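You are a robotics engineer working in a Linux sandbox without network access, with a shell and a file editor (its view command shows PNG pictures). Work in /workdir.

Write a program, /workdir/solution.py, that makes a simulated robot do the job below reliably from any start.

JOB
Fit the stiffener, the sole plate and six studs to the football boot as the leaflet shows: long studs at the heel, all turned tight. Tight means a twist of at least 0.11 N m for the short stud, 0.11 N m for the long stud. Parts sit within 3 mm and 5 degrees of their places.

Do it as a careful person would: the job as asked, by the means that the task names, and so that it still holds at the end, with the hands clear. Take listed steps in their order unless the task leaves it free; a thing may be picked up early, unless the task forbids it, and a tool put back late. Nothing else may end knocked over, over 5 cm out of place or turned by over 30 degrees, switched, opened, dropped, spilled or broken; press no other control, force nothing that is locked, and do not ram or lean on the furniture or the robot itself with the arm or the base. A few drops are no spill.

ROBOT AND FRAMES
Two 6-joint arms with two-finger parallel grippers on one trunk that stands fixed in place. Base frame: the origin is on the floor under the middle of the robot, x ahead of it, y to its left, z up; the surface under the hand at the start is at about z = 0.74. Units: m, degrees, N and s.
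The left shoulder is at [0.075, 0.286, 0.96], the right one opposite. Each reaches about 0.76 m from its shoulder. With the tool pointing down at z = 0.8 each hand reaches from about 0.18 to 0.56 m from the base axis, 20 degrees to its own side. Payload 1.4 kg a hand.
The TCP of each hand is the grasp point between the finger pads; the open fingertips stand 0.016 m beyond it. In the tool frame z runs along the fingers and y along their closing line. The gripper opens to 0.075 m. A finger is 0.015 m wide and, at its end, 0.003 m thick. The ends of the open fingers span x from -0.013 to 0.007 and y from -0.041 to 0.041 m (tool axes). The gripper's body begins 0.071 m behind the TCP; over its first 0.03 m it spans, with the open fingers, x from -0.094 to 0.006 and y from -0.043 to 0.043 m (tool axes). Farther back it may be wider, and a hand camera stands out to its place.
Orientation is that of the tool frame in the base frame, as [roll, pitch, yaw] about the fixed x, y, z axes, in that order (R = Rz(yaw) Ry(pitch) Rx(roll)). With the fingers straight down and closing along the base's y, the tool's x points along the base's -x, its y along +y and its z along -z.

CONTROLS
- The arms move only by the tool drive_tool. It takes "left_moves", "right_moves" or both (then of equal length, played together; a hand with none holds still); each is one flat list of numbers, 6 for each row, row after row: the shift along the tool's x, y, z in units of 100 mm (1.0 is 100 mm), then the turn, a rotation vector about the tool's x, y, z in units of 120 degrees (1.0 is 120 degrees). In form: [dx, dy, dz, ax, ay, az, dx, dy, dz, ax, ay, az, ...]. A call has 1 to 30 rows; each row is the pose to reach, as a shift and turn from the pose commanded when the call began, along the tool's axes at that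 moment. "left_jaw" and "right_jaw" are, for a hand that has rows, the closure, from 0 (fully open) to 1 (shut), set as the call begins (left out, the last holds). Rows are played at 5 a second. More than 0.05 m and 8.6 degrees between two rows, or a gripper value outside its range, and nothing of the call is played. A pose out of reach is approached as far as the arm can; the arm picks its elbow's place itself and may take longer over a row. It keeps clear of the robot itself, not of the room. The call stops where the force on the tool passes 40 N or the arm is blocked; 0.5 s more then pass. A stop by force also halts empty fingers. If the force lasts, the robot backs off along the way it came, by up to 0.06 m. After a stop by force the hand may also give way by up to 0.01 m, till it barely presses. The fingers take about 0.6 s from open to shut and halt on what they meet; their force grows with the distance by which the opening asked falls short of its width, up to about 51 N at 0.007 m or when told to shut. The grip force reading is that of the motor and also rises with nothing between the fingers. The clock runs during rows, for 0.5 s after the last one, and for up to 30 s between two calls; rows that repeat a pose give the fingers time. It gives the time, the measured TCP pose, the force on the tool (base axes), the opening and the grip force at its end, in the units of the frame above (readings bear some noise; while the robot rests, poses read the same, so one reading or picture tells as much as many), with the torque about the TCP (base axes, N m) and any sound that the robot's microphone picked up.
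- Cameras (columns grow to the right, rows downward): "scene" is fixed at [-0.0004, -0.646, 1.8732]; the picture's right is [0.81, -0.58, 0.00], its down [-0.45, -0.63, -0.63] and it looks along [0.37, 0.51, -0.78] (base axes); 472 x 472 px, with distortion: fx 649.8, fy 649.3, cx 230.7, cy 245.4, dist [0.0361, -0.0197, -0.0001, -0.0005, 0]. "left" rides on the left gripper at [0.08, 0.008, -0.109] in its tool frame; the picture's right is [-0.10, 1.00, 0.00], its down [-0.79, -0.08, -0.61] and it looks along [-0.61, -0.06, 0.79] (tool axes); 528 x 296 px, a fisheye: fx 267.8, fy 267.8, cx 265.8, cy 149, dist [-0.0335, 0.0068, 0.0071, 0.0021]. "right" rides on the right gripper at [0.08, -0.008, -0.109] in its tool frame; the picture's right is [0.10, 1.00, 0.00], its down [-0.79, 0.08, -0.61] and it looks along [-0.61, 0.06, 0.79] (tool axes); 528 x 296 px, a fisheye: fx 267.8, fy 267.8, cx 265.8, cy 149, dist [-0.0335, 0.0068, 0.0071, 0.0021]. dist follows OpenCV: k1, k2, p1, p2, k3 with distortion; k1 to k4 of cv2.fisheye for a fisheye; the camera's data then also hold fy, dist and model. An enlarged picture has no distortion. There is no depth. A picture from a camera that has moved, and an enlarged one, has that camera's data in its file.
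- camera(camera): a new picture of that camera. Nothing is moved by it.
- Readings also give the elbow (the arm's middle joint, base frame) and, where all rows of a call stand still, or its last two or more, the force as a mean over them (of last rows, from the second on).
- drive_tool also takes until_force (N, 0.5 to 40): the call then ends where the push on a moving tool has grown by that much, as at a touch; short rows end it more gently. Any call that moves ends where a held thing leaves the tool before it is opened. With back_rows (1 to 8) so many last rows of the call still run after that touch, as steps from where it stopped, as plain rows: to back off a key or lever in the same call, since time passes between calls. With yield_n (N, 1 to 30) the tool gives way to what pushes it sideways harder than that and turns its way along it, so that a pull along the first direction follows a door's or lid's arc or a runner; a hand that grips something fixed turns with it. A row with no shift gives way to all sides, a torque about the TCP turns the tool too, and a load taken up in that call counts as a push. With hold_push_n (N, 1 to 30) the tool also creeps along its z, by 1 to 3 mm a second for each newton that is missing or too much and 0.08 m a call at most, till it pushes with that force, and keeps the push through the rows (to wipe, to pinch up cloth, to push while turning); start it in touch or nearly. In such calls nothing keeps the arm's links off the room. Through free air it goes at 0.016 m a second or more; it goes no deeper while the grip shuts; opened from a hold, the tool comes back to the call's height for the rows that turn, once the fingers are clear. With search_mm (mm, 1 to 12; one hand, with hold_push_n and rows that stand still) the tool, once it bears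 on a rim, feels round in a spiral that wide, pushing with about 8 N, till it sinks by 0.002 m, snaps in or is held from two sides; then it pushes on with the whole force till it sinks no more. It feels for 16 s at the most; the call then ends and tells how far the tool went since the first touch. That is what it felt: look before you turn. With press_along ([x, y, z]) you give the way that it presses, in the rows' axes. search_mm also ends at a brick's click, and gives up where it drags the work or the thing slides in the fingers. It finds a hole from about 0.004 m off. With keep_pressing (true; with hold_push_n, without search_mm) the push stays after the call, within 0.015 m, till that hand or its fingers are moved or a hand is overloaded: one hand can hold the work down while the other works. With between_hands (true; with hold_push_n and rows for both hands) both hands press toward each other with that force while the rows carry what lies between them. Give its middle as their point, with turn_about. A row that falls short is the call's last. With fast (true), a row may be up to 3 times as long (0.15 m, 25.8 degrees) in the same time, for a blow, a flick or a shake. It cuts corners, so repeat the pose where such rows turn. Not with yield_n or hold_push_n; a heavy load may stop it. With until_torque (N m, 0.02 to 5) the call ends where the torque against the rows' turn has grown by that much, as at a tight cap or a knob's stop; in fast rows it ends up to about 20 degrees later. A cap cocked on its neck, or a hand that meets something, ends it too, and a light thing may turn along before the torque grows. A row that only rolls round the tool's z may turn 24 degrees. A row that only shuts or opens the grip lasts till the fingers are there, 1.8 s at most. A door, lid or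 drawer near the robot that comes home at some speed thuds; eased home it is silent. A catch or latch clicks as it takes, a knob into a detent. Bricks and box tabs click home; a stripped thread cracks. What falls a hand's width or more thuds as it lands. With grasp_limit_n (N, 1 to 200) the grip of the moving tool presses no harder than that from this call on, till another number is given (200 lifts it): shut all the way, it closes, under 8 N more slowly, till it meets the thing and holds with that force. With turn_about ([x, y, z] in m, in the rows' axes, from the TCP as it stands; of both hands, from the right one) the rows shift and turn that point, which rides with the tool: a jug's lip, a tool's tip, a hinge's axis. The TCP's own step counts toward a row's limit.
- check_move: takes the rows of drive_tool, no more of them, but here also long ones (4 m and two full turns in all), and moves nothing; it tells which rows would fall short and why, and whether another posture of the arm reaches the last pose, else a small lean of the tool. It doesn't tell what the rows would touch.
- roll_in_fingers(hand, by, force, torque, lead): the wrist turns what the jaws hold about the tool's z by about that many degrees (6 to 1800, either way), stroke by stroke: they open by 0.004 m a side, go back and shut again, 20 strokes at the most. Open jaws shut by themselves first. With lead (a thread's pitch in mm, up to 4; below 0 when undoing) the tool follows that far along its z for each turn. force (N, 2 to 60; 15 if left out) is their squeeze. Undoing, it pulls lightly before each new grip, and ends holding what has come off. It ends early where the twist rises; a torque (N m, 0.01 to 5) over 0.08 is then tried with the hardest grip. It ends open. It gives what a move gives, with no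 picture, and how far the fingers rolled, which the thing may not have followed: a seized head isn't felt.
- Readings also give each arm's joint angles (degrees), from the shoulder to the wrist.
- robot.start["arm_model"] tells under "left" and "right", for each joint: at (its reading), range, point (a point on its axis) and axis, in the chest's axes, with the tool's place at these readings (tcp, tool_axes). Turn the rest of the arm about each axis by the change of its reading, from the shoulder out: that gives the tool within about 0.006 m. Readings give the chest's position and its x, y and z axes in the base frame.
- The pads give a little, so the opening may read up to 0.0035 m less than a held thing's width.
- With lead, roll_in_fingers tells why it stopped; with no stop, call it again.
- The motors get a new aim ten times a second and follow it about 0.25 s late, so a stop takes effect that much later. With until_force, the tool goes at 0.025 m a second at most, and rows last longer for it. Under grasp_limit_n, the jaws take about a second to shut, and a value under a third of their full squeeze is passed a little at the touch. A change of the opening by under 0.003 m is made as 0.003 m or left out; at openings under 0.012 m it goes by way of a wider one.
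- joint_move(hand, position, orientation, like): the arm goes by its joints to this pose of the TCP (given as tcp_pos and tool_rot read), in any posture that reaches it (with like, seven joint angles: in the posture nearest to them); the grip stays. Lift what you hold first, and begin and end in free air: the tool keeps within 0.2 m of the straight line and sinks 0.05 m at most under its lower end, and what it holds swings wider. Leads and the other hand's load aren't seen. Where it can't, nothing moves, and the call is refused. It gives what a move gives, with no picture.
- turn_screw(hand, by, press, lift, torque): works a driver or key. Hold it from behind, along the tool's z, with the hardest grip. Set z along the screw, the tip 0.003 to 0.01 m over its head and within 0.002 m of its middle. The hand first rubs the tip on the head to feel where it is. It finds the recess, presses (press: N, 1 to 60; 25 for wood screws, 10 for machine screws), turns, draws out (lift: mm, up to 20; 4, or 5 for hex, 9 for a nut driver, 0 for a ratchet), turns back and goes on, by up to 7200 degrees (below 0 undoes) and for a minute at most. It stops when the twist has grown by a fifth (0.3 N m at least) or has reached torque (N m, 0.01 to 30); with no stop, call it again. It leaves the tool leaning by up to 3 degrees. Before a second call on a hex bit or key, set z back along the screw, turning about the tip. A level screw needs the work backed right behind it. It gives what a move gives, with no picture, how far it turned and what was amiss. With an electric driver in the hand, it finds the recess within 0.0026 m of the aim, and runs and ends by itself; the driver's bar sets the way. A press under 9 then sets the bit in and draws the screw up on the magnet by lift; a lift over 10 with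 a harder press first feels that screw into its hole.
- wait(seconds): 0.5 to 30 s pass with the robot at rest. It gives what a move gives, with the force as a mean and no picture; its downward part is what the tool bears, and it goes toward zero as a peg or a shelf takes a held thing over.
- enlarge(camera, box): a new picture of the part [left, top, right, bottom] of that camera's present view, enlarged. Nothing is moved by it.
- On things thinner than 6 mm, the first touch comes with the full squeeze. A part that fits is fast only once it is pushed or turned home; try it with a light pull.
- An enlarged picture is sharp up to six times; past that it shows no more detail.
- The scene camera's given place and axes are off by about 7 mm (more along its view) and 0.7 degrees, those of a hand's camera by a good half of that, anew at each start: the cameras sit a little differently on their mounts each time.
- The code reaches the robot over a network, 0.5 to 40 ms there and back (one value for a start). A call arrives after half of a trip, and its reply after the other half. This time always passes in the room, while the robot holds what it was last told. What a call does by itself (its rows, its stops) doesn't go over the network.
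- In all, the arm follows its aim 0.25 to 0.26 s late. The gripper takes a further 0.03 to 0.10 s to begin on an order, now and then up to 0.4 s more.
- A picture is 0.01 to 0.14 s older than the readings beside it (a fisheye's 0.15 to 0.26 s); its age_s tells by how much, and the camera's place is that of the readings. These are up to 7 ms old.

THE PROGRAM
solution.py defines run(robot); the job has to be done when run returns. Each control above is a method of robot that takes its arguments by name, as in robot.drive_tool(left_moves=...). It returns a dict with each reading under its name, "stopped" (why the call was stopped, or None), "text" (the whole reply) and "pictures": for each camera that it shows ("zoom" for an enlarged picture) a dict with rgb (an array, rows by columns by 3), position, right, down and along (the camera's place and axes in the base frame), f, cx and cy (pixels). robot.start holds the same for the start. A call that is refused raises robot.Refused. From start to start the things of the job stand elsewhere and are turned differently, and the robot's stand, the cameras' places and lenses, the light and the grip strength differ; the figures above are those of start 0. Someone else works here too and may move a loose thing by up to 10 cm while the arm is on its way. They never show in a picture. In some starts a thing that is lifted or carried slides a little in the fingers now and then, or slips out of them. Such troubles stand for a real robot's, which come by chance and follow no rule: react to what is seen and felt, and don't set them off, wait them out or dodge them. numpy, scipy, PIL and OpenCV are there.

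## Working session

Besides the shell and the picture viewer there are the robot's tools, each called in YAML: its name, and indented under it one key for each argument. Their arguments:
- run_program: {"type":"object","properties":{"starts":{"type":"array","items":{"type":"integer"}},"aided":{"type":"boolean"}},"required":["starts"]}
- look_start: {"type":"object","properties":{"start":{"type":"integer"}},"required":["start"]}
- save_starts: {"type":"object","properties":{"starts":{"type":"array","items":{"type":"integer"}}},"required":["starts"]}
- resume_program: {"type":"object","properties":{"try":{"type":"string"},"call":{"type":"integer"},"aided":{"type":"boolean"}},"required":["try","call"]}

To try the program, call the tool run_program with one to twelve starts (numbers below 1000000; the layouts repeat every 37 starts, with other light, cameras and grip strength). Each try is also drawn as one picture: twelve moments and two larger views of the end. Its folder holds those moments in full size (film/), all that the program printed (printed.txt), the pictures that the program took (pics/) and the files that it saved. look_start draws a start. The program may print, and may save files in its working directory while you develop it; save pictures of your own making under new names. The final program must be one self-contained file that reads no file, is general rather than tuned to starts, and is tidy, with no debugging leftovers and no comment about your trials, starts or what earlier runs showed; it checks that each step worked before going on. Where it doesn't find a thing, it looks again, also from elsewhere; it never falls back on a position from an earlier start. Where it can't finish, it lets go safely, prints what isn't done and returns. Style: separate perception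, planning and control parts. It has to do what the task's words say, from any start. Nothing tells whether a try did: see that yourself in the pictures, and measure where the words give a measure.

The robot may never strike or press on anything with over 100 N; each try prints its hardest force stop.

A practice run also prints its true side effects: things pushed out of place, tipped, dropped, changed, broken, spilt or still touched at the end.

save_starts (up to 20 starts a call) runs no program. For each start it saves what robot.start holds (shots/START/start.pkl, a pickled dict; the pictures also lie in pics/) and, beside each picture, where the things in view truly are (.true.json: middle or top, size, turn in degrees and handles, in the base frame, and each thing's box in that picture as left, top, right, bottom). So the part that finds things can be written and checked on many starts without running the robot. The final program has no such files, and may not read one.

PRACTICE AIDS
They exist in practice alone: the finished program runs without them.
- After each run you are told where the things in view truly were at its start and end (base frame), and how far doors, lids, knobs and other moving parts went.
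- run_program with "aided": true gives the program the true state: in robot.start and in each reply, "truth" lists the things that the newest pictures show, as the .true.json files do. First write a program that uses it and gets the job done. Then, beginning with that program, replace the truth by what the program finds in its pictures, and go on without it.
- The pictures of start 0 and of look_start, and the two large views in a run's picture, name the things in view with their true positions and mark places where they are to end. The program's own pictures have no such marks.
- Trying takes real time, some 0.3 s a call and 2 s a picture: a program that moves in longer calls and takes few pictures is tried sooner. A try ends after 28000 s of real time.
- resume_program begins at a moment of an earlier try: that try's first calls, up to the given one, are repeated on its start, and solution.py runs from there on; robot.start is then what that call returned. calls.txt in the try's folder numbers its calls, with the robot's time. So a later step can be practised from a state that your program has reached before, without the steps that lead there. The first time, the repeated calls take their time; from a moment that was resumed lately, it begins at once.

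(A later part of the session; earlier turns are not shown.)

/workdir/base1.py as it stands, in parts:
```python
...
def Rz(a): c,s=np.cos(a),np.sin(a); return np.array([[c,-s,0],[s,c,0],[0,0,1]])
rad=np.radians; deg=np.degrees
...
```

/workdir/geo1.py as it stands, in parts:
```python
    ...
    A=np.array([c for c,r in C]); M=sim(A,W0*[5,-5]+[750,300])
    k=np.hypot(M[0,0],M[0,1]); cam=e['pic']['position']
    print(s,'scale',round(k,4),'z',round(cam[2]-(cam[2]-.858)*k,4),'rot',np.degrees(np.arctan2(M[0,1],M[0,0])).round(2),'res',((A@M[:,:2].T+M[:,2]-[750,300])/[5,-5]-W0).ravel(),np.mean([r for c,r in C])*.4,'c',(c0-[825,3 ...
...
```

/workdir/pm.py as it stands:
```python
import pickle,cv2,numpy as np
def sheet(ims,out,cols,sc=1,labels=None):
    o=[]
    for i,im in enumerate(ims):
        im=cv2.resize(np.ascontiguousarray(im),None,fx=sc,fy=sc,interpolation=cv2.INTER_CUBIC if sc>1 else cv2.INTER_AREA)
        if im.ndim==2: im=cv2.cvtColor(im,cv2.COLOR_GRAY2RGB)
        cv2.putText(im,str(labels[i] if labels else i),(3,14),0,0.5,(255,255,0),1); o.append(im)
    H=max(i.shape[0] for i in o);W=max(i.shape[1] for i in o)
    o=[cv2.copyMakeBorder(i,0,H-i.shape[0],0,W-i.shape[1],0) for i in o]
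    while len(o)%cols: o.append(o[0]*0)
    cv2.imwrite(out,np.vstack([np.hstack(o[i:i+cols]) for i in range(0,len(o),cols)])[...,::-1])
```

View /workdir/v/a.png

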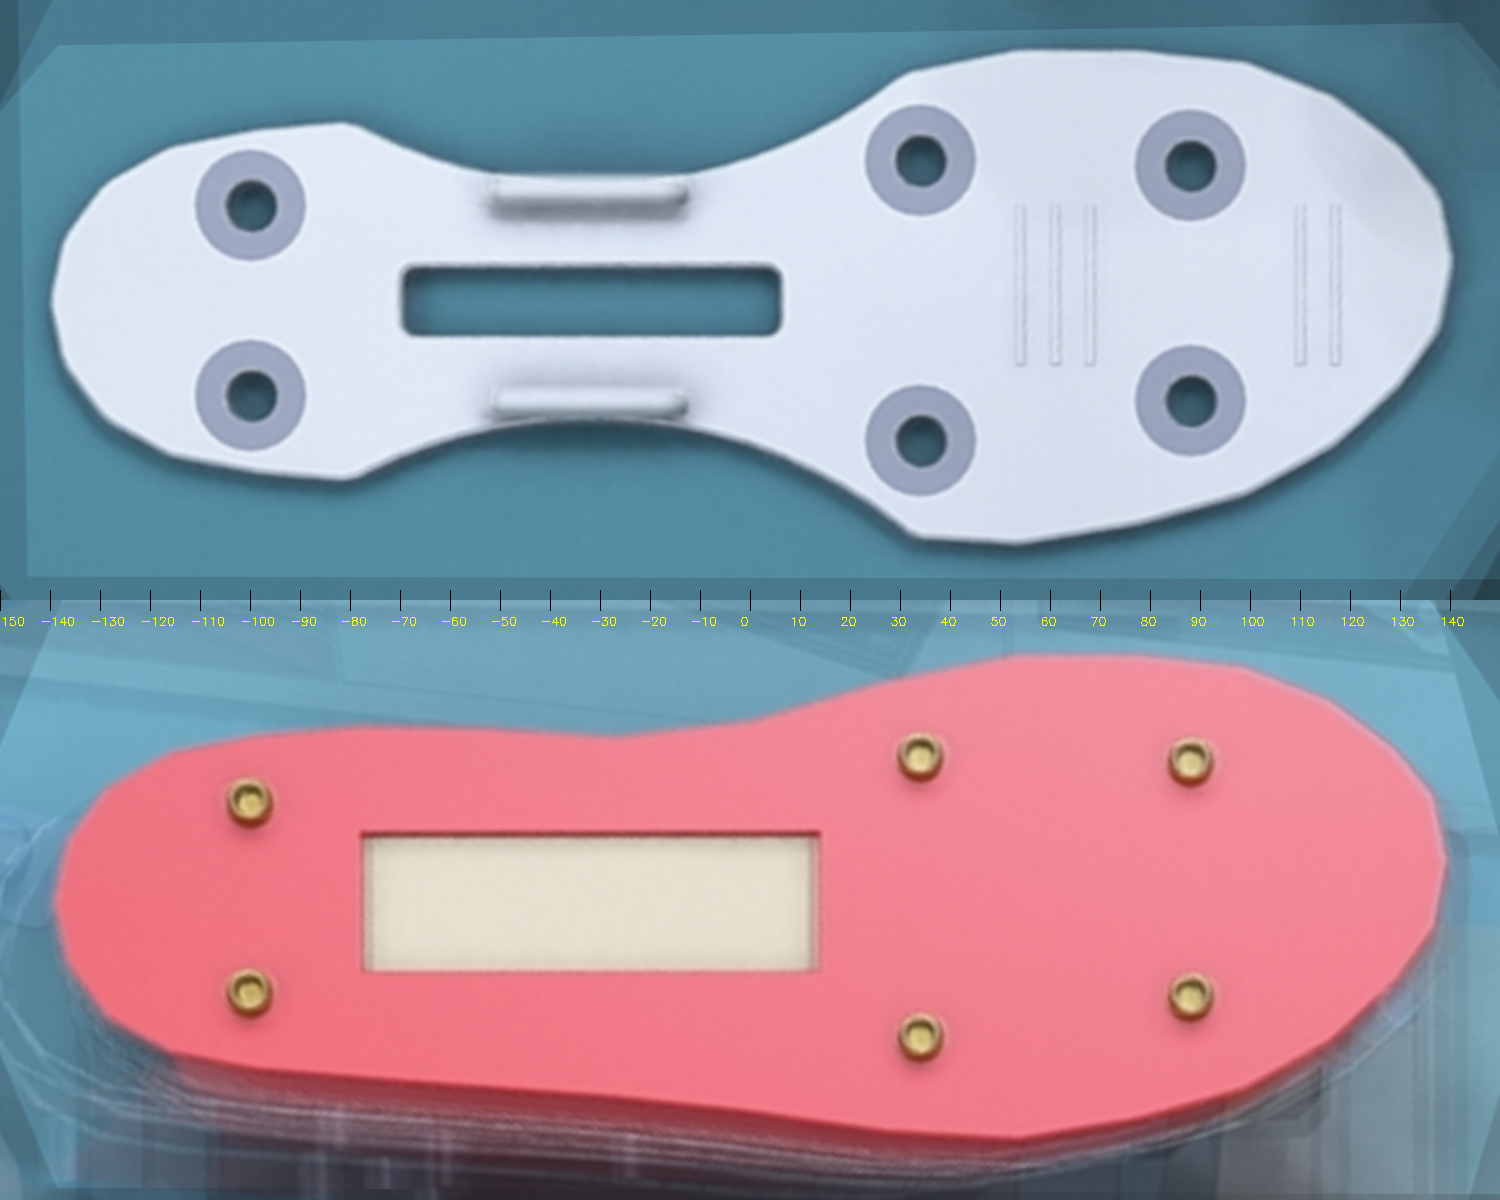

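```bash
cd /workdir; python3 - <<'E'
import numpy as np, cv2
a=np.load('plate_mean.npy').astype(float); b=np.load('boot_mean.npy').astype(float)
def outline(g,thr,eps):
    g=cv2.resize(g,None,fx=4,fy=4,interpolation=cv2.INTER_CUBIC)
    m=(g>thr).astype(np.uint8); cs,_=cv2.findContours(m,cv2.RETR_LIST,cv2.CHAIN_APPROX_NONE)
    cs=sorted(cs,key=cv2.contourArea)[::-1]
    out=[]
    for c in cs[:2]:
        p=cv2.approxPolyDP(c,eps,True)[:,0].astype(float); p=((p+.5)/4-.5-[750,300])/[5,-5]; out.append(p.round(1).tolist())
    return out
o=outline(a[...,0],140,4); print(o[0]); print(o[1])
o=outline(b[...,0],175,5); print(o[0])
E
cat > vis.py <<'E'
import numpy as np, cv2
from scipy.spatial.transform import Rotation as Rot
from scipy.ndimage import gaussian_filter1d
def rv(v): return Rot.from_rotvec(v).as_matrix()
def rlog(R): return Rot.from_matrix(R).as_rotvec()
def pose(R=np.eye(3),p=(0,0,0)):
    T=np.eye(4); T[:3,:3]=R; T[:3,3]=p; return T
def inv(T): return pose(T[:3,:3].T,-T[:3,:3].T@T[:3,3])
def app(T,X): return np.asarray(X)@T[:3,:3].T+T[:3,3]
def twist(x): return pose(rv(x[3:]),x[:3])
def untwist(T): return np.r_[T[:3,3],rlog(T[:3,:3])]
class View:
    def __init__(s,pic):
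        s.rgb=pic['rgb'].astype(np.float32); s.f=np.array([pic['f'],pic.get('fy',pic['f'])]); s.c=np.array([pic['cx'],pic['cy']])
        s.model=pic.get('model'); s.k=pic.get('dist')
        U,_,V=np.linalg.svd(np.array([pic['right'],pic['down'],pic['along']]).T); s.read=pose(U@V,pic['position'])
    def pix(s,X):
        z=np.maximum(X[...,2:],1e-3); n=X[...,:2]/z
        if s.model=='fisheye':
            r=np.linalg.norm(X[...,:2],axis=-1,keepdims=True)+1e-12; t=np.arctan2(r,X[...,2:]); k=s.k; t2=t*t
            n=X[...,:2]/r*t*(1+t2*(k[0]+t2*(k[1]+t2*(k[2]+t2*k[3]))))
        elif s.model:
            r2=np.minimum((n*n).sum(-1,keepdims=True),1); n=n*(1+r2*(s.k[0]+r2*s.k[1]))
        return n*s.f+s.c
CH={'green':lambda c:c[...,1],'brass':lambda c:2*(c[...,1]-c[...,2]),'red':lambda c:c[...,0]-c[...,1],'r':lambda c:c[...,0],
    'lum':lambda c:c.mean(-1),'blue':lambda c:1.5*(c[...,2]-c[...,1])}
def poly(P,z,step):
    """ccw polygon -> points, tangents"""
    P=np.asarray(P,float); X=[];Tn=[]
    for a,b in zip(P,np.roll(P,-1,0)):
        L=np.linalg.norm(b-a); n=max(1,int(L/step))
        for t in (np.arange(n)+.5)/n: X.append([*(a+(b-a)*t),z]); Tn.append([*((b-a)/L),0])
    return np.array(X),np.array(Tn)
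def circle(c,r,n=24):
    a=np.arange(n)*2*np.pi/n
    return np.c_[c[0]+r*np.cos(a),c[1]+r*np.sin(a),0*a+c[2]],np.c_[-np.sin(a),np.cos(a),0*a]
def facing(X,Tn,eye):
    """>0 where outward side of a ccw contour faces the eye"""
    return Tn[:,1]*(eye[0]-X[:,0])-Tn[:,0]*(eye[1]-X[:,1])
def hull(V,eye,step):
    """silhouette of the convex hull of V seen from eye, ccw as seen"""
    d=V.mean(0)-eye; d/=np.linalg.norm(d); u=np.cross(d,[.1,.2,1]); u/=np.linalg.norm(u); v=np.cross(u,d)
    W=V-eye; q=np.c_[W@u,W@v]/(W@d)[:,None]
    i=cv2.convexHull((q*1000).astype(np.float32),clockwise=False,returnPoints=False)[:,0]
    X=[];Tn=[]
    for a,b in zip(V[i],np.roll(V[i],-1,0)):
        L=np.linalg.norm(b-a); n=max(1,int(L/step))
        for t in (np.arange(n)+.5)/n: X.append(a+(b-a)*t); Tn.append((b-a)/L)
    return np.array(X),np.array(Tn)
def search(v,T,X,Tn,ch,rng,thr=4):
    """inside (left of the tangent as seen from the eye) is higher in ch. rng px. returns idx, points, normals, strength"""
    C=app(T,X); p=v.pix(C); t=v.pix(app(T,X+Tn*2e-4))-p; t/=np.linalg.norm(t,axis=1,keepdims=True)+1e-12
    n=np.c_[-t[:,1],t[:,0]]   # outward (image y is down)
    H,W=v.rgb.shape[:2]
    ok=(C[:,2]>.02)&(p[:,0]>2)&(p[:,0]<W-3)&(p[:,1]>2)&(p[:,1]<H-3)
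    idx=np.nonzero(ok)[0]
    if not len(idx): return idx,p[:0],n[:0],np.zeros(0),0
    p,t,n=p[ok],t[ok],n[ok]; rng=np.broadcast_to(rng,len(X))[ok]
    R=int(rng.max()+5); s=np.arange(-R,R+.1,.5)
    pr=0
    for o in (-1,0,1):
        Q=(p[:,None]+n[:,None]*s[None,:,None]+o*t[:,None]).astype(np.float32)
        pr=pr+cv2.remap(v.rgb,Q[...,0],Q[...,1],cv2.INTER_LINEAR,borderMode=cv2.BORDER_REPLICATE)/3
    g=-gaussian_filter1d(ch(pr),2,order=1,axis=1,mode='nearest')*2
    pk=np.zeros_like(g,bool); pk[:,1:-1]=(g[:,1:-1]>=g[:,:-2])&(g[:,1:-1]>g[:,2:])
    w=np.where(pk&(np.abs(s)<=rng[:,None]),g*np.exp(-.5*(s/rng[:,None])**2),0)
    k=np.clip(w.argmax(1),1,len(s)-2); r=np.arange(len(k)); a,b,c=g[r,k-1],g[r,k],g[r,k+1]
    off=s[k]+.25*(a-c)/np.minimum(a-2*b+c,-1e-6); good=(w[r,k]>0)&(b>thr)
    return idx[good],(p+n*off[:,None])[good],n[good],b[good],len(idx)
def fit(views,T,edges,ranges=(6,4,2.5,1.5,1,.7),prior=None,dbg=None):
    """T object->camera. edges(eye)-> list of (X,Tn,ch,weight). ranges mm."""
    T0=T.copy()
    for rg in ranges:
        E=edges(inv(T)[:3,3]); M=[]; tot=0
        for v in views:
            for X,Tn,ch,wt in E:
                if not len(X): continue
                sc=v.f[0]/np.maximum(app(T,X)[:,2] if v.model is None else np.linalg.norm(app(T,X),axis=1),.05)*1e-3
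                i,m,n,st,nt=search(v,T,X,Tn,ch,np.clip(rg*sc,2,60)); tot+=nt
                if len(i): M.append((v,X[i],m,n,sc[i],wt))
        if not M: return T,None,0,0
        def res(T): return np.concatenate([((v.pix(app(T,X))-m)*n).sum(1)/sc for v,X,m,n,sc,wt in M])
        wt=np.concatenate([np.full(len(m[1]),m[5]) for m in M])
        for it in range(3):
            r=res(T); J=np.array([(res(T@twist(d))-r)/1e-6 for d in np.eye(6)*1e-6]).T
            k=max(.15,rg*.3); w=wt/(1+(r/k)**2)**2/max(.3,rg*.5)**2
            A=J.T@(J*w[:,None]); b=J.T@(w*r)
            P=np.diag(1/np.array([.02]*3+[.1]*3)**2) if prior is None else prior
            dx=-np.linalg.solve(A+P,b+P@untwist(inv(T0)@T)); T=T@twist(dx)
    r=res(T)
    if dbg is not None: dbg.extend([(v,m,((v.pix(app(T,X))-m)*n).sum(1)/sc,X) for v,X,m,n,sc,wt in M])
    return T,A,(np.abs(r)<.35).sum(),tot
def draw(v,T,edges,dbg,sc=1):
    im=cv2.resize(v.rgb.astype(np.uint8),None,fx=sc,fy=sc,interpolation=cv2.INTER_CUBIC)
    for X,Tn,ch,wt in edges(inv(T)[:3,3]):
        for p in v.pix(app(T,X)):
            if np.abs(p).max()<3000: cv2.circle(im,tuple(((p+.5)*sc-.5).round().astype(int)),1,(0,0,255),-1)
    for u,m,r,_ in dbg:
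        if u is v:
            for p,e in zip(m,r): cv2.circle(im,tuple(((p+.5)*sc-.5).round().astype(int)),1,(0,255,0) if abs(e)<.35 else (255,0,255),-1)
    return im
E
```

```text
[[140.2, 8.6], [138.1, 19.4], [136.3, 22.7], [129.2, 31.2], [116.0, 41.0], [98.2, 47.7], [77.1, 50.0], [53.4, 50.0], [31.7, 45.6], [29.1, 44.2], [24.0, 40.4], [17.7, 36.4], [9.3, 32.2], [-0.6, 28.3], [-4.9, 27.0], [-12.5, 25.2], [-17.5, 25.0], [-44.0, 25.0], [-52.0, 25.4], [-57.5, 26.6], [-63.5, 28.4], [-69.7, 30.8], [-78.1, 34.8], [-81.5, 35.6], [-98.2, 34.2], [-114.7, 31.0], [-117.4, 30.0], [-127.2, 24.5], [-130.1, 22.1], [-136.3, 13.8], [-137.3, 11.8], [-139.6, 2.2], [-139.8, -1.0], [-137.8, -10.7], [-136.9, -13.0], [-130.4, -21.9], [-128.9, -23.5], [-126.8, -25.1], [-118.2, -29.8], [-115.1, -31.1], [-98.4, -34.4], [-81.2, -35.8], [-78.4, -35.2], [-70.2, -31.2], [-61.9, -28.2], [-52.0, -25.5], [-46.6, -24.5], [-50.8, -24.4], [-50.9, -23.8], [-50.5, -22.2], [-19.5, -22.3], [-16.6, -22.0], [-13.0, -20.7], [-12.6, -21.1], [-12.6, -22.4], [-14.4, -24.7], [-0.8, -28.3], [6.9, -31.2], [18.5, -37.0], [23.7, -40.2], [31.8, -46.4], [33.5, -47.1], [35.0, -47.5], [53.2, -48.5], [60.3, -47.5], [78.0, -44.5], [98.8, -38.7], [116.2, -29.2], [121.9, -24.3], [129.9, -16.6], [136.5, -7.5], [138.0, -4.4], [140.1, 6.5]]
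[[6.3, 3.9], [6.2, -4.9], [5.2, -6.4], [3.4, -7.2], [-65.8, -7.2], [-67.8, -7.0], [-68.5, -6.6], [-69.4, -5.7], [-69.8, -4.3], [-69.9, 1.9], [-69.6, 4.9], [-68.7, 6.2], [-67.4, 6.8], [-42.4, 6.8], [-26.5, 7.2], [-23.2, 6.9], [2.4, 7.1], [4.3, 6.8], [5.5, 6.0], [6.0, 5.4]]
[[139.3, 8.4], [137.2, 19.1], [136.1, 21.7], [128.5, 30.8], [115.4, 40.4], [98.0, 46.9], [77.6, 49.2], [54.2, 49.2], [27.1, 43.8], [-0.4, 35.8], [-25.2, 32.9], [-31.6, 33.0], [-52.6, 34.4], [-78.0, 34.8], [-98.2, 33.2], [-114.9, 30.0], [-117.5, 28.9], [-128.2, 22.8], [-129.8, 21.3], [-136.3, 12.3], [-137.8, 7.2], [-139.2, -0.9], [-136.8, -12.0], [-129.2, -22.7], [-117.2, -29.8], [-113.1, -31.2], [-105.8, -32.8], [-97.0, -34.1], [-29.8, -39.2], [0.3, -42.4], [27.0, -46.4], [52.7, -47.8], [77.7, -43.8], [99.2, -37.8], [114.9, -29.0], [119.6, -25.2], [124.0, -20.8], [127.6, -18.2], [136.0, -6.9], [137.0, -4.7]]
```

```bash
cd /workdir; cat > models.py <<'E'
from vis import *
mm=1e-3
HOLES=np.array([[34,28],[34,-28],[88,27],[88,-20],[-100,19],[-100,-19]])*mm
TOE=[(53,-48.5),(78,-44.5),(99,-38.6),(116,-29.3),(129.5,-17.2),(137.6,-5.5),(140.2,7.7),(137.6,21),(129.5,31.2),(116,41),(99,47.6),(78,50),(53,50)]
HEEL=[(-80,35.8),(-98,34.3),(-116,30.8),(-129,23.3),(-137.5,12),(-140,0),(-137.5,-12),(-129,-23.3),(-116,-30.8),(-98,-34.3),(-80,-35.8)]
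SOLE=np.array(TOE+[(27,44.6),(0,36.6),(-27,33.6),(-53,35.2)]+HEEL+[(-53,-37.8),(-27,-40),(0,-43),(27,-47)])*mm
WAIST_L=[(31.5,45.6),(19,37.1),(6,30.8),(-6,26.7),(-19,24.4),(-32,23.6),(-45,24.3),(-57,26.5),(-69,30.5)]
PLATE=np.array(TOE+WAIST_L+HEEL+[(x,-y) for x,y in WAIST_L[:0:-1]]+[(33,-47.2)])*mm
def rect(x0,x1,h): return np.array([[x0,-h],[x1,-h],[x1,h],[x0,h]])*mm
G=dict(pd=.002,ir=.0045,ih=.0035,ic=.0008,px0=-78,px1=14,ph=14,sz=-.0008,pt=.003)
def insert_verts(h):
    return np.vstack([circle([*h,0],G['ir'],16)[0],circle([*h,G['ih']-G['ic']],G['ir'],16)[0],circle([*h,G['ih']],G['ir']-G['ic'],16)[0]])
def boot_edges(eye,inserts=True):
    E=[]
    X,Tn=poly(SOLE,G['sz'],.006); k=facing(X,Tn,eye)<-.01; E.append((X[k],Tn[k],CH['red'],.3))
    X,Tn=poly(rect(G['px0'],G['px1'],G['ph']),0,.003); far=facing(X,Tn,eye)<0; X[far,2]-=G['pd']; E.append((X,Tn,CH['green'],1))
    if inserts:
        S=[hull(insert_verts(h),eye,.002) for h in HOLES]
        E.append((np.vstack([s[0] for s in S]),np.vstack([s[1] for s in S]),CH['brass'],.5))
    return E
E
cat > an1.py <<'E'
from models import *
from pm import *
exec(open('base1.py').read().split('class Hand')[0])
P=pickle.load(open('runs/008_start1/pics.pkl','rb'))
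TB=pose(Rz(rad(-90)),[.535,0,.863]); out=[]; ims=[]; lab=[]
rng=np.random.default_rng(0)
for i,e in enumerate(P):
    if e['tag']!='boot': continue
    V=[View(P[i+k]['pic']) for k in range(3)]
    T0=inv(V[0].read)@TB; best=None
    for t in range(12):
        T=twist(np.r_[rng.normal(0,.006,3),rng.normal(0,.04,3)])@T0 if t else T0
        T,A,n,tot=fit(V[:1],T,lambda e:boot_edges(e,False),ranges=(15,10,7,5,3))
        T,A,n,tot=fit(V[:1],T,boot_edges,ranges=(4,2.5,1.5,1))
        if best is None or n>best[0]: best=(n,tot,T)
    dbg=[]; T,A,n,tot=fit(V,best[2],boot_edges,ranges=(2,1.5,1,.7,.7),dbg=dbg)
    Tc=TB@inv(T); Tr=V[0].read; C=np.linalg.inv(A)
    print(i,e['side'],n,tot,'dp',((Tc[:3,3]-Tr[:3,3])*1000).round(1),'dR',deg(rlog(Tc[:3,:3]@Tr[:3,:3].T)).round(2),'q',e['qik'].round(0),'sd',(np.sqrt(np.diag(C))*[1e3,1e3,1e3,57,57,57]).round(2))
    out.append(dict(i=i,side=e['side'],T=T,A=A,n=n,tot=tot,read=Tr,q=e['qik'],p=e['p'],R=e['R']))
    if i in (3,15,39,48,90,108):
        for v in V[1:]: ims.append(draw(v,T,boot_edges,dbg)); lab.append(i)
pickle.dump(out,open('an1.pkl','wb')); sheet(ims,'v/a.png',4,.9,lab)
E
time python3 an1.py
```

```text
0 right 226 497 dp [-2.8 -0.1 -6.8] dR [ 3.4  -1.35 -0.99] q [27. 40. 64. 45. -1.  1.] sd [0.17 0.2  0.2  0.17 0.08 0.09]
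3 right 254 503 dp [-0.5 -0.5 -6.2] dR [ 3.58 -0.66 -0.66] q [27. 38. 78. 31. -1.  1.] sd [0.23 0.27 0.15 0.13 0.07 0.11]
6 right 274 609 dp [-3.1  0.  -7.3] dR [ 3.06 -1.58 -0.51] q [ 24.  39.  74.  36.  17. -26.] sd [0.3  0.17 0.17 0.16 0.07 0.08]
9 right 206 447 dp [ 0.3  0.9 -3.7] dR [ 4.16 -0.96 -0.6 ] q [ 30.  39.  73.  37. -19.  30.] sd [0.09 0.21 0.13 0.16 0.08 0.12]
12 right 249 497 dp [-1.3  1.6 -6.2] dR [ 3.56 -0.68 -0.45] q [28. 39. 77. 31. -2.  3.] sd [0.18 0.25 0.14 0.14 0.07 0.1 ]
15 right 247 503 dp [-0.7  2.3 -4.5] dR [ 3.36 -0.85  0.14] q [28. 30. 98.  6. -2.  2.] sd [0.22 0.31 0.1  0.13 0.05 0.13]
18 right 261 584 dp [-2.5  0.4 -4.7] dR [ 2.64 -1.45 -0.21] q [ 24.  40.  76.  24.  24. -27.] sd [0.36 0.13 0.16 0.19 0.07 0.08]
21 right 207 438 dp [ 1.   0.9 -3.5] dR [ 4.01 -0.79 -0.06] q [ 33.  40.  76.  24. -22.  25.] sd [0.09 0.17 0.1  0.15 0.07 0.11]
24 right 205 501 dp [-2.2  1.1 -7.4] dR [ 3.61 -0.83 -0.91] q [26. 38. 76. 42. -1.  1.] sd [0.25 0.32 0.2  0.16 0.08 0.12]
27 right 198 465 dp [ 0.2  0.8 -3.3] dR [ 4.22 -1.1  -1.14] q [ 28.  39.  70.  52. -16.  39.] sd [0.1  0.25 0.17 0.17 0.09 0.13]
30 right 263 576 dp [-4.7 -1.  -8.5] dR [ 2.75 -1.94 -1.19] q [ 23.  40.  69.  53.  17. -44.] sd [0.44 0.17 0.24 0.2  0.08 0.07]
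33 right 215 482 dp [-3.9 -1.6 -8.7] dR [ 3.7  -1.16 -1.2 ] q [30. 48. 50. 62.  0. -0.] sd [0.15 0.23 0.22 0.19 0.11 0.11]
36 right 215 444 dp [-0.5 -0.1 -5.6] dR [ 3.6  -0.13 -0.35] q [34. 41. 71. 30.  1. -0.] sd [0.08 0.19 0.12 0.15 0.08 0.11]
39 right 209 445 dp [-3.   3.  -4.1] dR [ 2.59 -0.03 -0.86] q [42. 46. 66. 24.  1. -0.] sd [0.11 0.45 0.22 0.14 0.16 0.3 ]
42 right 191 329 dp [-3.6  4.4 -3.9] dR [ 2.11 -0.35 -0.89] q [39. 51. 59. 23.  1. -0.] sd [0.19 0.39 0.22 0.18 0.16 0.29]
45 right 192 433 dp [ 0.3  3.6 -5. ] dR [ 3.16 -0.6  -0.69] q [ 44.  58.  45.  33. -24.  24.] sd [0.12 0.16 0.08 0.14 0.15 0.29]
48 right 211 303 dp [-4.3  3.4 -3. ] dR [ 1.1  -0.46 -0.62] q [ 35.  58.  45.  33.  21. -21.] sd [0.5  0.31 0.37 0.21 0.2  0.19]
51 right 205 346 dp [-2.1  2.1 -5.1] dR [ 2.28 -0.41 -1.14] q [39. 55. 56. 23.  1. -1.] sd [0.19 0.5  0.21 0.15 0.16 0.36]
54 right 145 344 dp [-1.4  0.8 -6.1] dR [ 3.48 -0.77  0.01] q [33. 40. 66. 34. -1.  2.] sd [0.14 0.25 0.24 0.23 0.13 0.15]
57 right 259 542 dp [-4.8  1.6 -7.5] dR [ 3.15 -1.65 -0.97] q [24. 31. 72. 47.  2. -5.] sd [0.28 0.28 0.3  0.18 0.1  0.1 ]
90 left 203 439 dp [11.9  3.1 -0.8] dR [ 2.17 -0.73 -2.9 ] q [-27.  40.  64.  46.  -2.   3.] sd [0.24 0.24 0.3  0.19 0.13 0.12]
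93 left 429 635 dp [11.9 -6.1  0.8] dR [ 0.73 -1.34 -2.7 ] q [-21.  51.  48.  63. -36.  63.] sd [0.28 0.04 0.16 0.13 0.06 0.05]
96 left 193 437 dp [11.   7.3 -2.2] dR [ 2.6   0.97 -2.5 ] q [-31.  43.  68.  40.  16. -26.] sd [0.11 0.19 0.13 0.16 0.09 0.14]
99 left 241 473 dp [13.7  3.3 -1.9] dR [ 2.87 -0.45 -2.12] q [-34.  38.  79.  20.  -3.   4.] sd [0.08 0.19 0.12 0.14 0.09 0.13]
102 left 226 533 dp [12.7 -0.4  0.9] dR [ 1.78 -0.28 -2.25] q [-23.  38.  77.  31. -22.  29.] sd [0.42 0.18 0.23 0.21 0.1  0.09]
105 left 211 466 dp [11.4  5.  -1.3] dR [ 1.75 -0.35 -2.95] q [-24.  38.  67.  49.   1.  -3.] sd [0.29 0.27 0.29 0.18 0.12 0.12]
108 left 213 349 dp [-5.6 10.  -4.7] dR [-1.57 -1.56 -3.81] q [ -22.   47.   55.   73.   -9. -112.] sd [0.1  0.16 0.5  0.38 0.36 0.13]
real	0m15.182s
user	0m15.205s
sys	0m0.139s
```

View /workdir/v/a.png

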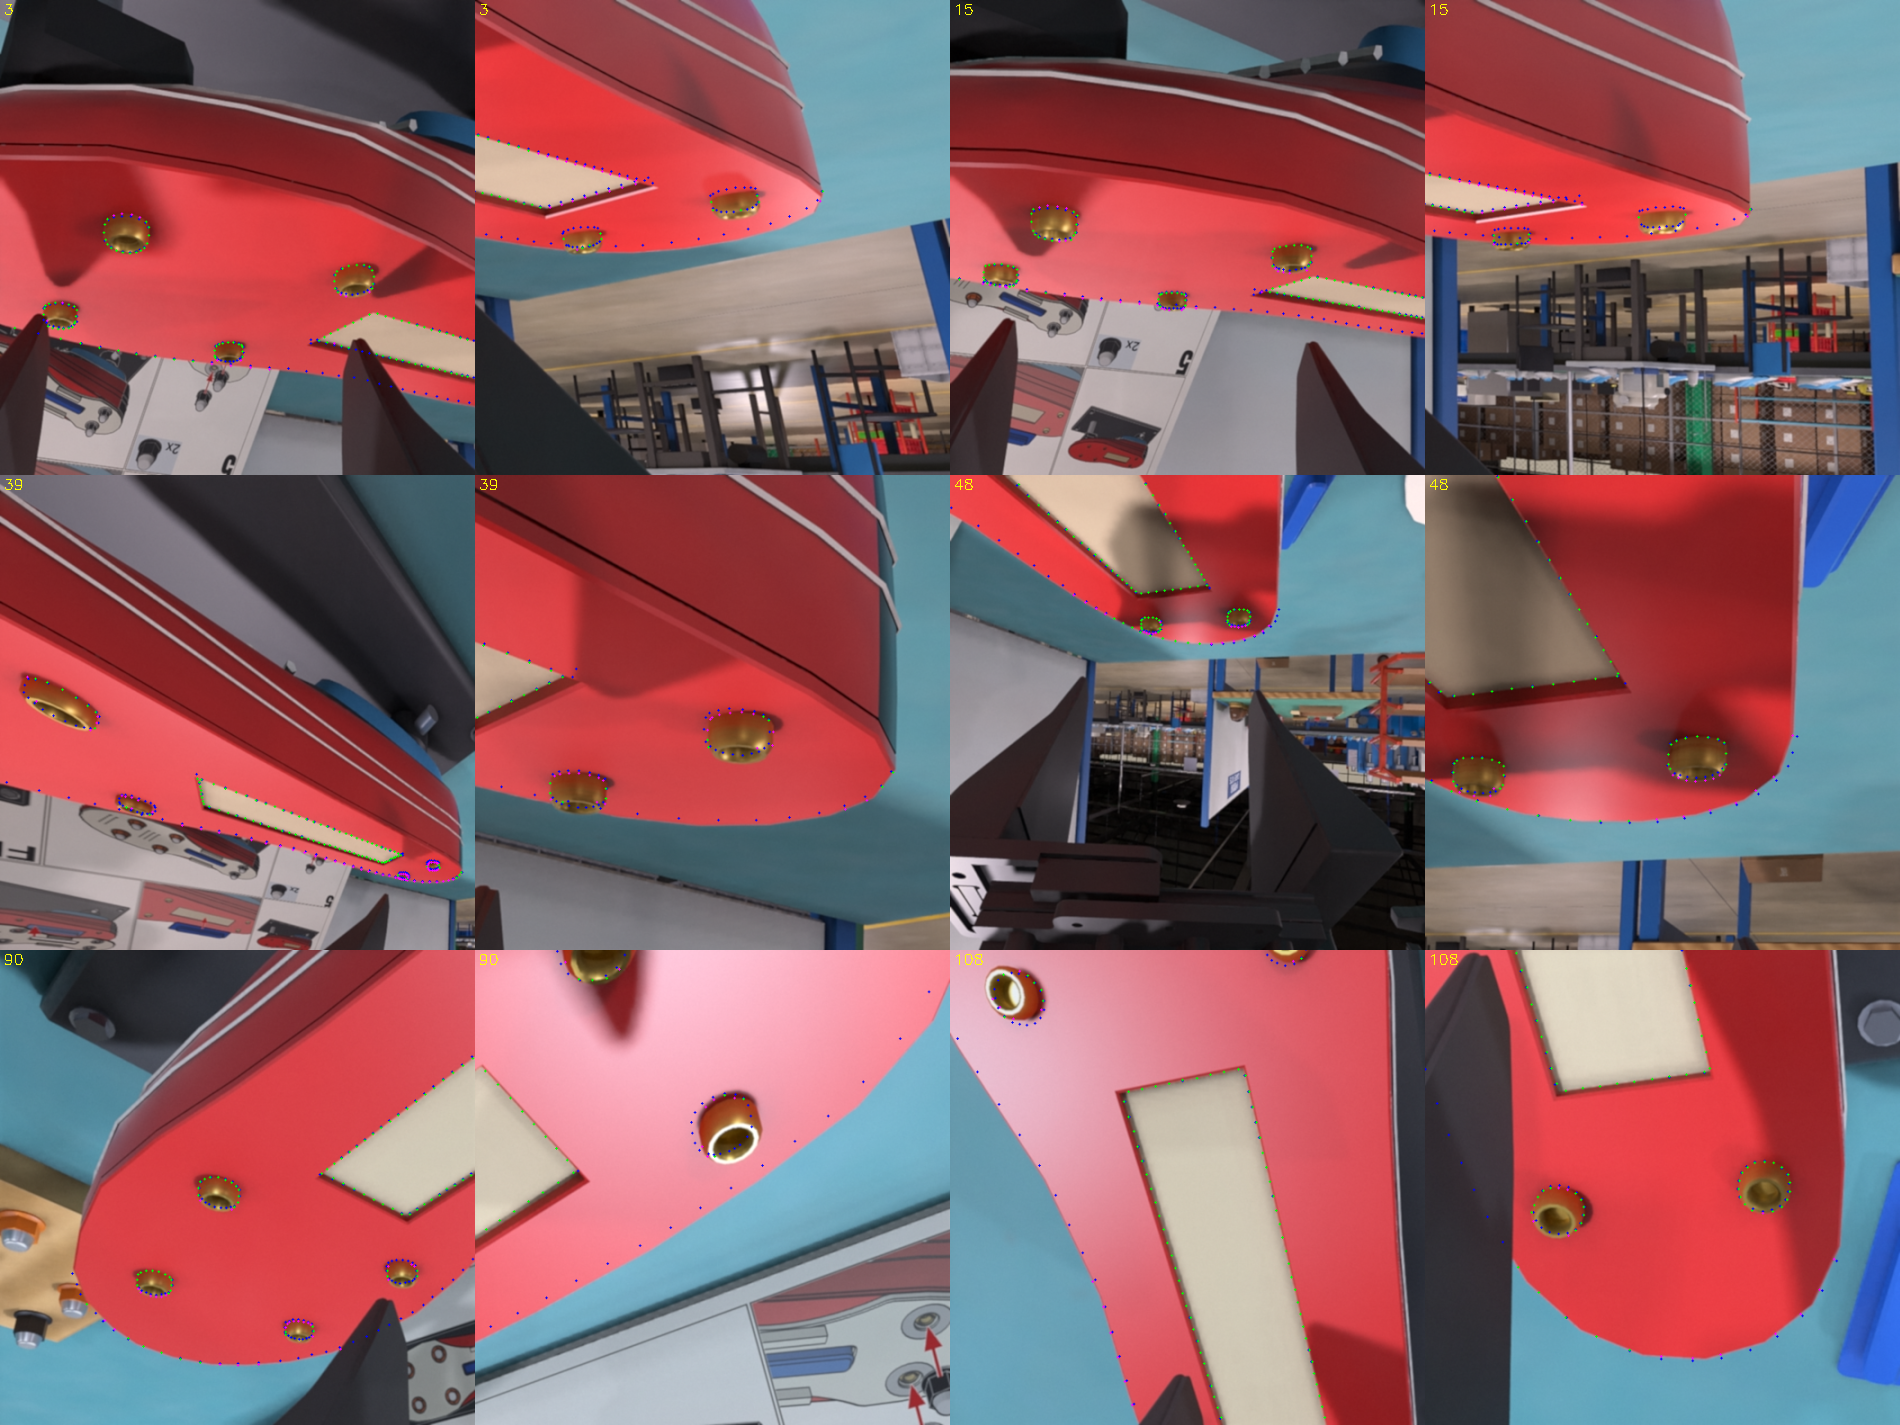

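```bash
cd /workdir; cat > an2.py <<'E'
from models import *
from pm import *
P=pickle.load(open('runs/008_start1/pics.pkl','rb'))
for i in (3,15,39,90,108,60,72):
    F=View(P[i]['pic'])
    for k in (1,2):
        Z=View(P[i+k]['pic'])
        u,v=np.meshgrid(np.arange(528.),np.arange(528.)); X=np.stack([(u-Z.c[0])/Z.f[0],(v-Z.c[1])/Z.f[1],u*0+1],-1)
        uv=F.pix(X).astype(np.float32); W=cv2.remap(F.rgb,uv[...,0],uv[...,1],cv2.INTER_CUBIC)
        a=cv2.GaussianBlur(Z.rgb[...,1],(0,0),3); b=cv2.GaussianBlur(W[...,1],(0,0),1)
        try: cc,M=cv2.findTransformECC(a,b,np.eye(2,3,dtype=np.float32),cv2.MOTION_AFFINE)
        except: continue
        c=np.array([[100,100,1],[264,264,1],[430,430,1]]); 
        print(i,k,Z.f[0],Z.c,round(cc,3),(c@M.T-c[:,:2]).round(1).tolist(),'dpose',(untwist(inv(F.read)@Z.read)*1000).round(1),P[i]['pic']['age_s'],P[i+k]['pic']['age_s'])
E
python3 an2.py
```

```text
3 1 660.6 [226.3 426.4] 0.978 [[0.1, -0.5], [-0.3, -0.7], [-0.7, -0.8]] dpose [0. 0. 0. 0. 0. 0.] 0.21 0.23
3 2 998.6 [-416.2  231.9] 0.963 [[-1.7, -1.7], [-2.2, -1.9], [-2.7, -2.2]] dpose [0. 0. 0. 0. 0. 0.] 0.21 0.227
15 1 628.5 [238.1 427.5] 0.948 [[0.6, -0.1], [-0.1, -0.6], [-0.9, -1.0]] dpose [ 0.   0.   0.  -0.1 -0.  -0. ] 0.21 0.206
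15 2 946.6 [-403.9  344.1] 0.934 [[-0.7, -1.1], [-2.2, -2.4], [-3.6, -3.7]] dpose [ 0.   0.   0.  -0.1 -0.  -0. ] 0.21 0.203
39 1 229.5 [491.9 491.9] 0.629 [[6.5, 2.4], [2.9, 0.9], [-0.8, -0.5]] dpose [0. 0. 0. 0. 0. 0.] 0.23 0.227
39 2 1233.9 [351.2 601.9] 0.983 [[-2.1, -1.5], [-2.7, -2.4], [-3.3, -3.4]] dpose [0. 0. 0. 0. 0. 0.] 0.23 0.224
90 1 846.0 [661.  477.7] 0.991 [[-2.2, -1.1], [-2.3, -1.2], [-2.4, -1.3]] dpose [0. 0. 0. 0. 0. 0.] 0.201 0.198
90 2 1085.4 [-10.4 733.4] 0.739 [[-10.1, 26.9], [-8.7, 10.2], [-7.3, -6.7]] dpose [0. 0. 0. 0. 0. 0.] 0.201 0.195
108 1 799.3 [478.9 557.7] 0.964 [[-4.1, 1.4], [-4.0, -3.0], [-3.8, -7.4]] dpose [0. 0. 0. 0. 0. 0.] 0.202 0.188
108 2 1245.3 [401.6 137.3] 0.993 [[-4.1, 0.2], [-3.5, -2.3], [-2.9, -4.8]] dpose [0. 0. 0. 0. 0. 0.] 0.202 0.185
60 1 652.6 [267.8 325.3] 0.984 [[-1.4, -0.5], [-1.1, -0.2], [-0.9, 0.1]] dpose [0. 0. 0. 0. 0. 0.] 0.202 0.232
60 2 1111.3 [ 95.5 449.6] 0.954 [[-0.8, -1.8], [-1.2, -1.0], [-1.7, -0.1]] dpose [ 0.  -0.1 -0.1  0.   0.   0. ] 0.202 0.228
72 1 666.4 [142.  462.6] 0.83 [[-0.7, 2.4], [-1.6, 0.0], [-2.5, -2.5]] dpose [0. 0. 0. 0. 0. 0.] 0.184 0.204
72 2 827.7 [527.  433.9] 0.983 [[-1.5, -3.8], [-1.1, -2.7], [-0.7, -1.6]] dpose [0. 0. 0. 0. 0. 0.] 0.184 0.2
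```

```bash
cd /workdir; sed -i "s/s.c=np.array(\[pic\['cx'\],pic\['cy'\]\])/s.c=np.array([pic['cx'],pic['cy']])-.5/" vis.py; cat > an2.py <<'E'
from models import *
from pm import *
P=pickle.load(open('runs/008_start1/pics.pkl','rb'))
for side in ('right','left'):
  D=[];ims=[]
  for i,e in enumerate(P):
    if e['pic'].get('model'): F=View(e['pic']); continue
    if e['side']!=side: continue
    Z=View(e['pic']); k=Z.f[0]/F.f[0]
    if k<1.8: continue
    u,v=np.meshgrid(np.arange(528.),np.arange(528.)); X=np.stack([(u-Z.c[0])/Z.f[0],(v-Z.c[1])/Z.f[1],u*0+1],-1)
    uv=F.pix(X).astype(np.float32); W=cv2.remap(F.rgb,uv[...,0],uv[...,1],cv2.INTER_CUBIC)
    def nz(a): 
        a=a-cv2.GaussianBlur(a,(0,0),15); return np.clip(128+50*a/a.std(),0,255).astype(np.uint8)
    a=nz(cv2.GaussianBlur(Z.rgb[...,1],(0,0),k*.7)); b=nz(W[...,1])
    p=cv2.goodFeaturesToTrack(a,60,.1,15,blockSize=11); q,st,err=cv2.calcOpticalFlowPyrLK(a,b,p,None,winSize=(31,31),maxLevel=1)
    for (x,y),(x2,y2),s_,er in zip(p[:,0],q[:,0],st[:,0],err[:,0]):
        if s_ and er<10 and 20<min(x,y) and max(x,y)<508:
            f=lambda x,y:F.pix(np.array([(x-Z.c[0])/Z.f[0],(y-Z.c[1])/Z.f[1],1]))
            D.append([*f(x,y),*(f(x2,y2)-f(x,y))])
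  D=np.array(D); print(side,len(D))
  for y0 in range(0,296,74):
    print(' '.join(('(%5.2f %5.2f)'%tuple(np.median(d[:,2:],0)) if len(d:=D[(D[:,0]//66==x)&(D[:,1]//74==y0//74)])>4 else ' '*13) for x in range(8)))
E
python3 an2.py
```

```text
right 350
                            (-0.10 -0.08) (-0.16 -0.13) (-0.36  0.04)                                          
              ( 0.02 -0.05) (-0.16 -0.10) (-0.25 -0.24) (-0.28 -0.24) (-0.18 -0.03)                            
              (-0.01 -0.20) (-0.17 -0.21) (-0.27 -0.20) (-0.16 -0.22)                                          
                                                                                                               
left 73
                                                                      ( 0.03 -0.13)                            
                            (-0.21 -0.08) (-0.29  0.09) (-0.21 -0.11) (-0.06 -0.05)                            
                                          (-0.35  0.33)                                                        
                                                                                                               
```

```bash
cd /workdir; cat > an3.py <<'E'
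from models import *
from pm import *
P=pickle.load(open('runs/008_start1/pics.pkl','rb')); O=pickle.load(open('an1.pkl','rb'))
O=[o for o in O if o['i'] in (0,3,6,9,15,24,30,36,39,48,90,93,96,102,108)]
VV=[[View(P[o['i']+k]['pic']) for k in range(3)] for o in O]
def score(rg=(3,2,2,1.5,1.5,1,.7),keep=False):
    s=0;t=0
    for o,V in zip(O,VV):
        dbg=[];T,A,n,tot=fit(V,o['T'],boot_edges,ranges=rg,dbg=dbg)
        r=np.concatenate([d[2] for d in dbg]); s+=np.exp(-.5*(r/.15)**2).sum(); t+=tot
        if keep: o['T']=T; o['dbg']=dbg
    return s/t
print(score(keep=True))
for rep in range(2):
  for k,d in (('ih',.0004),('pd',.0003),('ir',.0002),('ic',.0003),('px0',.3),('px1',.3),('ph',.2),('sz',.0004)):
    best=score((1.2,1,.7))
    for sg in (1,-1):
        while True:
            G[k]+=sg*d; s=score((1.2,1,.7))
            if s>best: best=s
            else: G[k]-=sg*d; break
    print(k,G[k],best); score((2,1.5,1,.7),True)
ims=[];lab=[]
for o,V in zip(O,VV):
    if o['i'] in (3,15,39,48,90,108):
        for v in V[1:]: ims.append(draw(v,o['T'],boot_edges,o['dbg'])); lab.append(o['i'])
sheet(ims,'v/a.png',4,.9,lab)
E
time python3 an3.py
```

```text
0.3537880476345857
ih 0.0043 0.40120970787157084
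pd 0.0026 0.4821212856649146
ir 0.0043 0.5101340380298682
ic 0.0008000000000000001 0.5102803674055272
px0 -78.3 0.5108927093075547
px1 14.3 0.5116919890986913
ph 14.0 0.5115947241660234
sz -0.0004 0.5218570283394671
ih 0.0043 0.521656128169074
pd 0.0026 0.5213374662963082
ir 0.0043 0.5214713838814815
ic 0.0005000000000000002 0.5284396112630657
px0 -78.3 0.5283345848449603
px1 14.3 0.5282983252627689
ph 14.2 0.5308834616195758
sz -0.0004 0.5283699160657298
real	0m34.974s
user	0m35.043s
sys	0m0.136s
```

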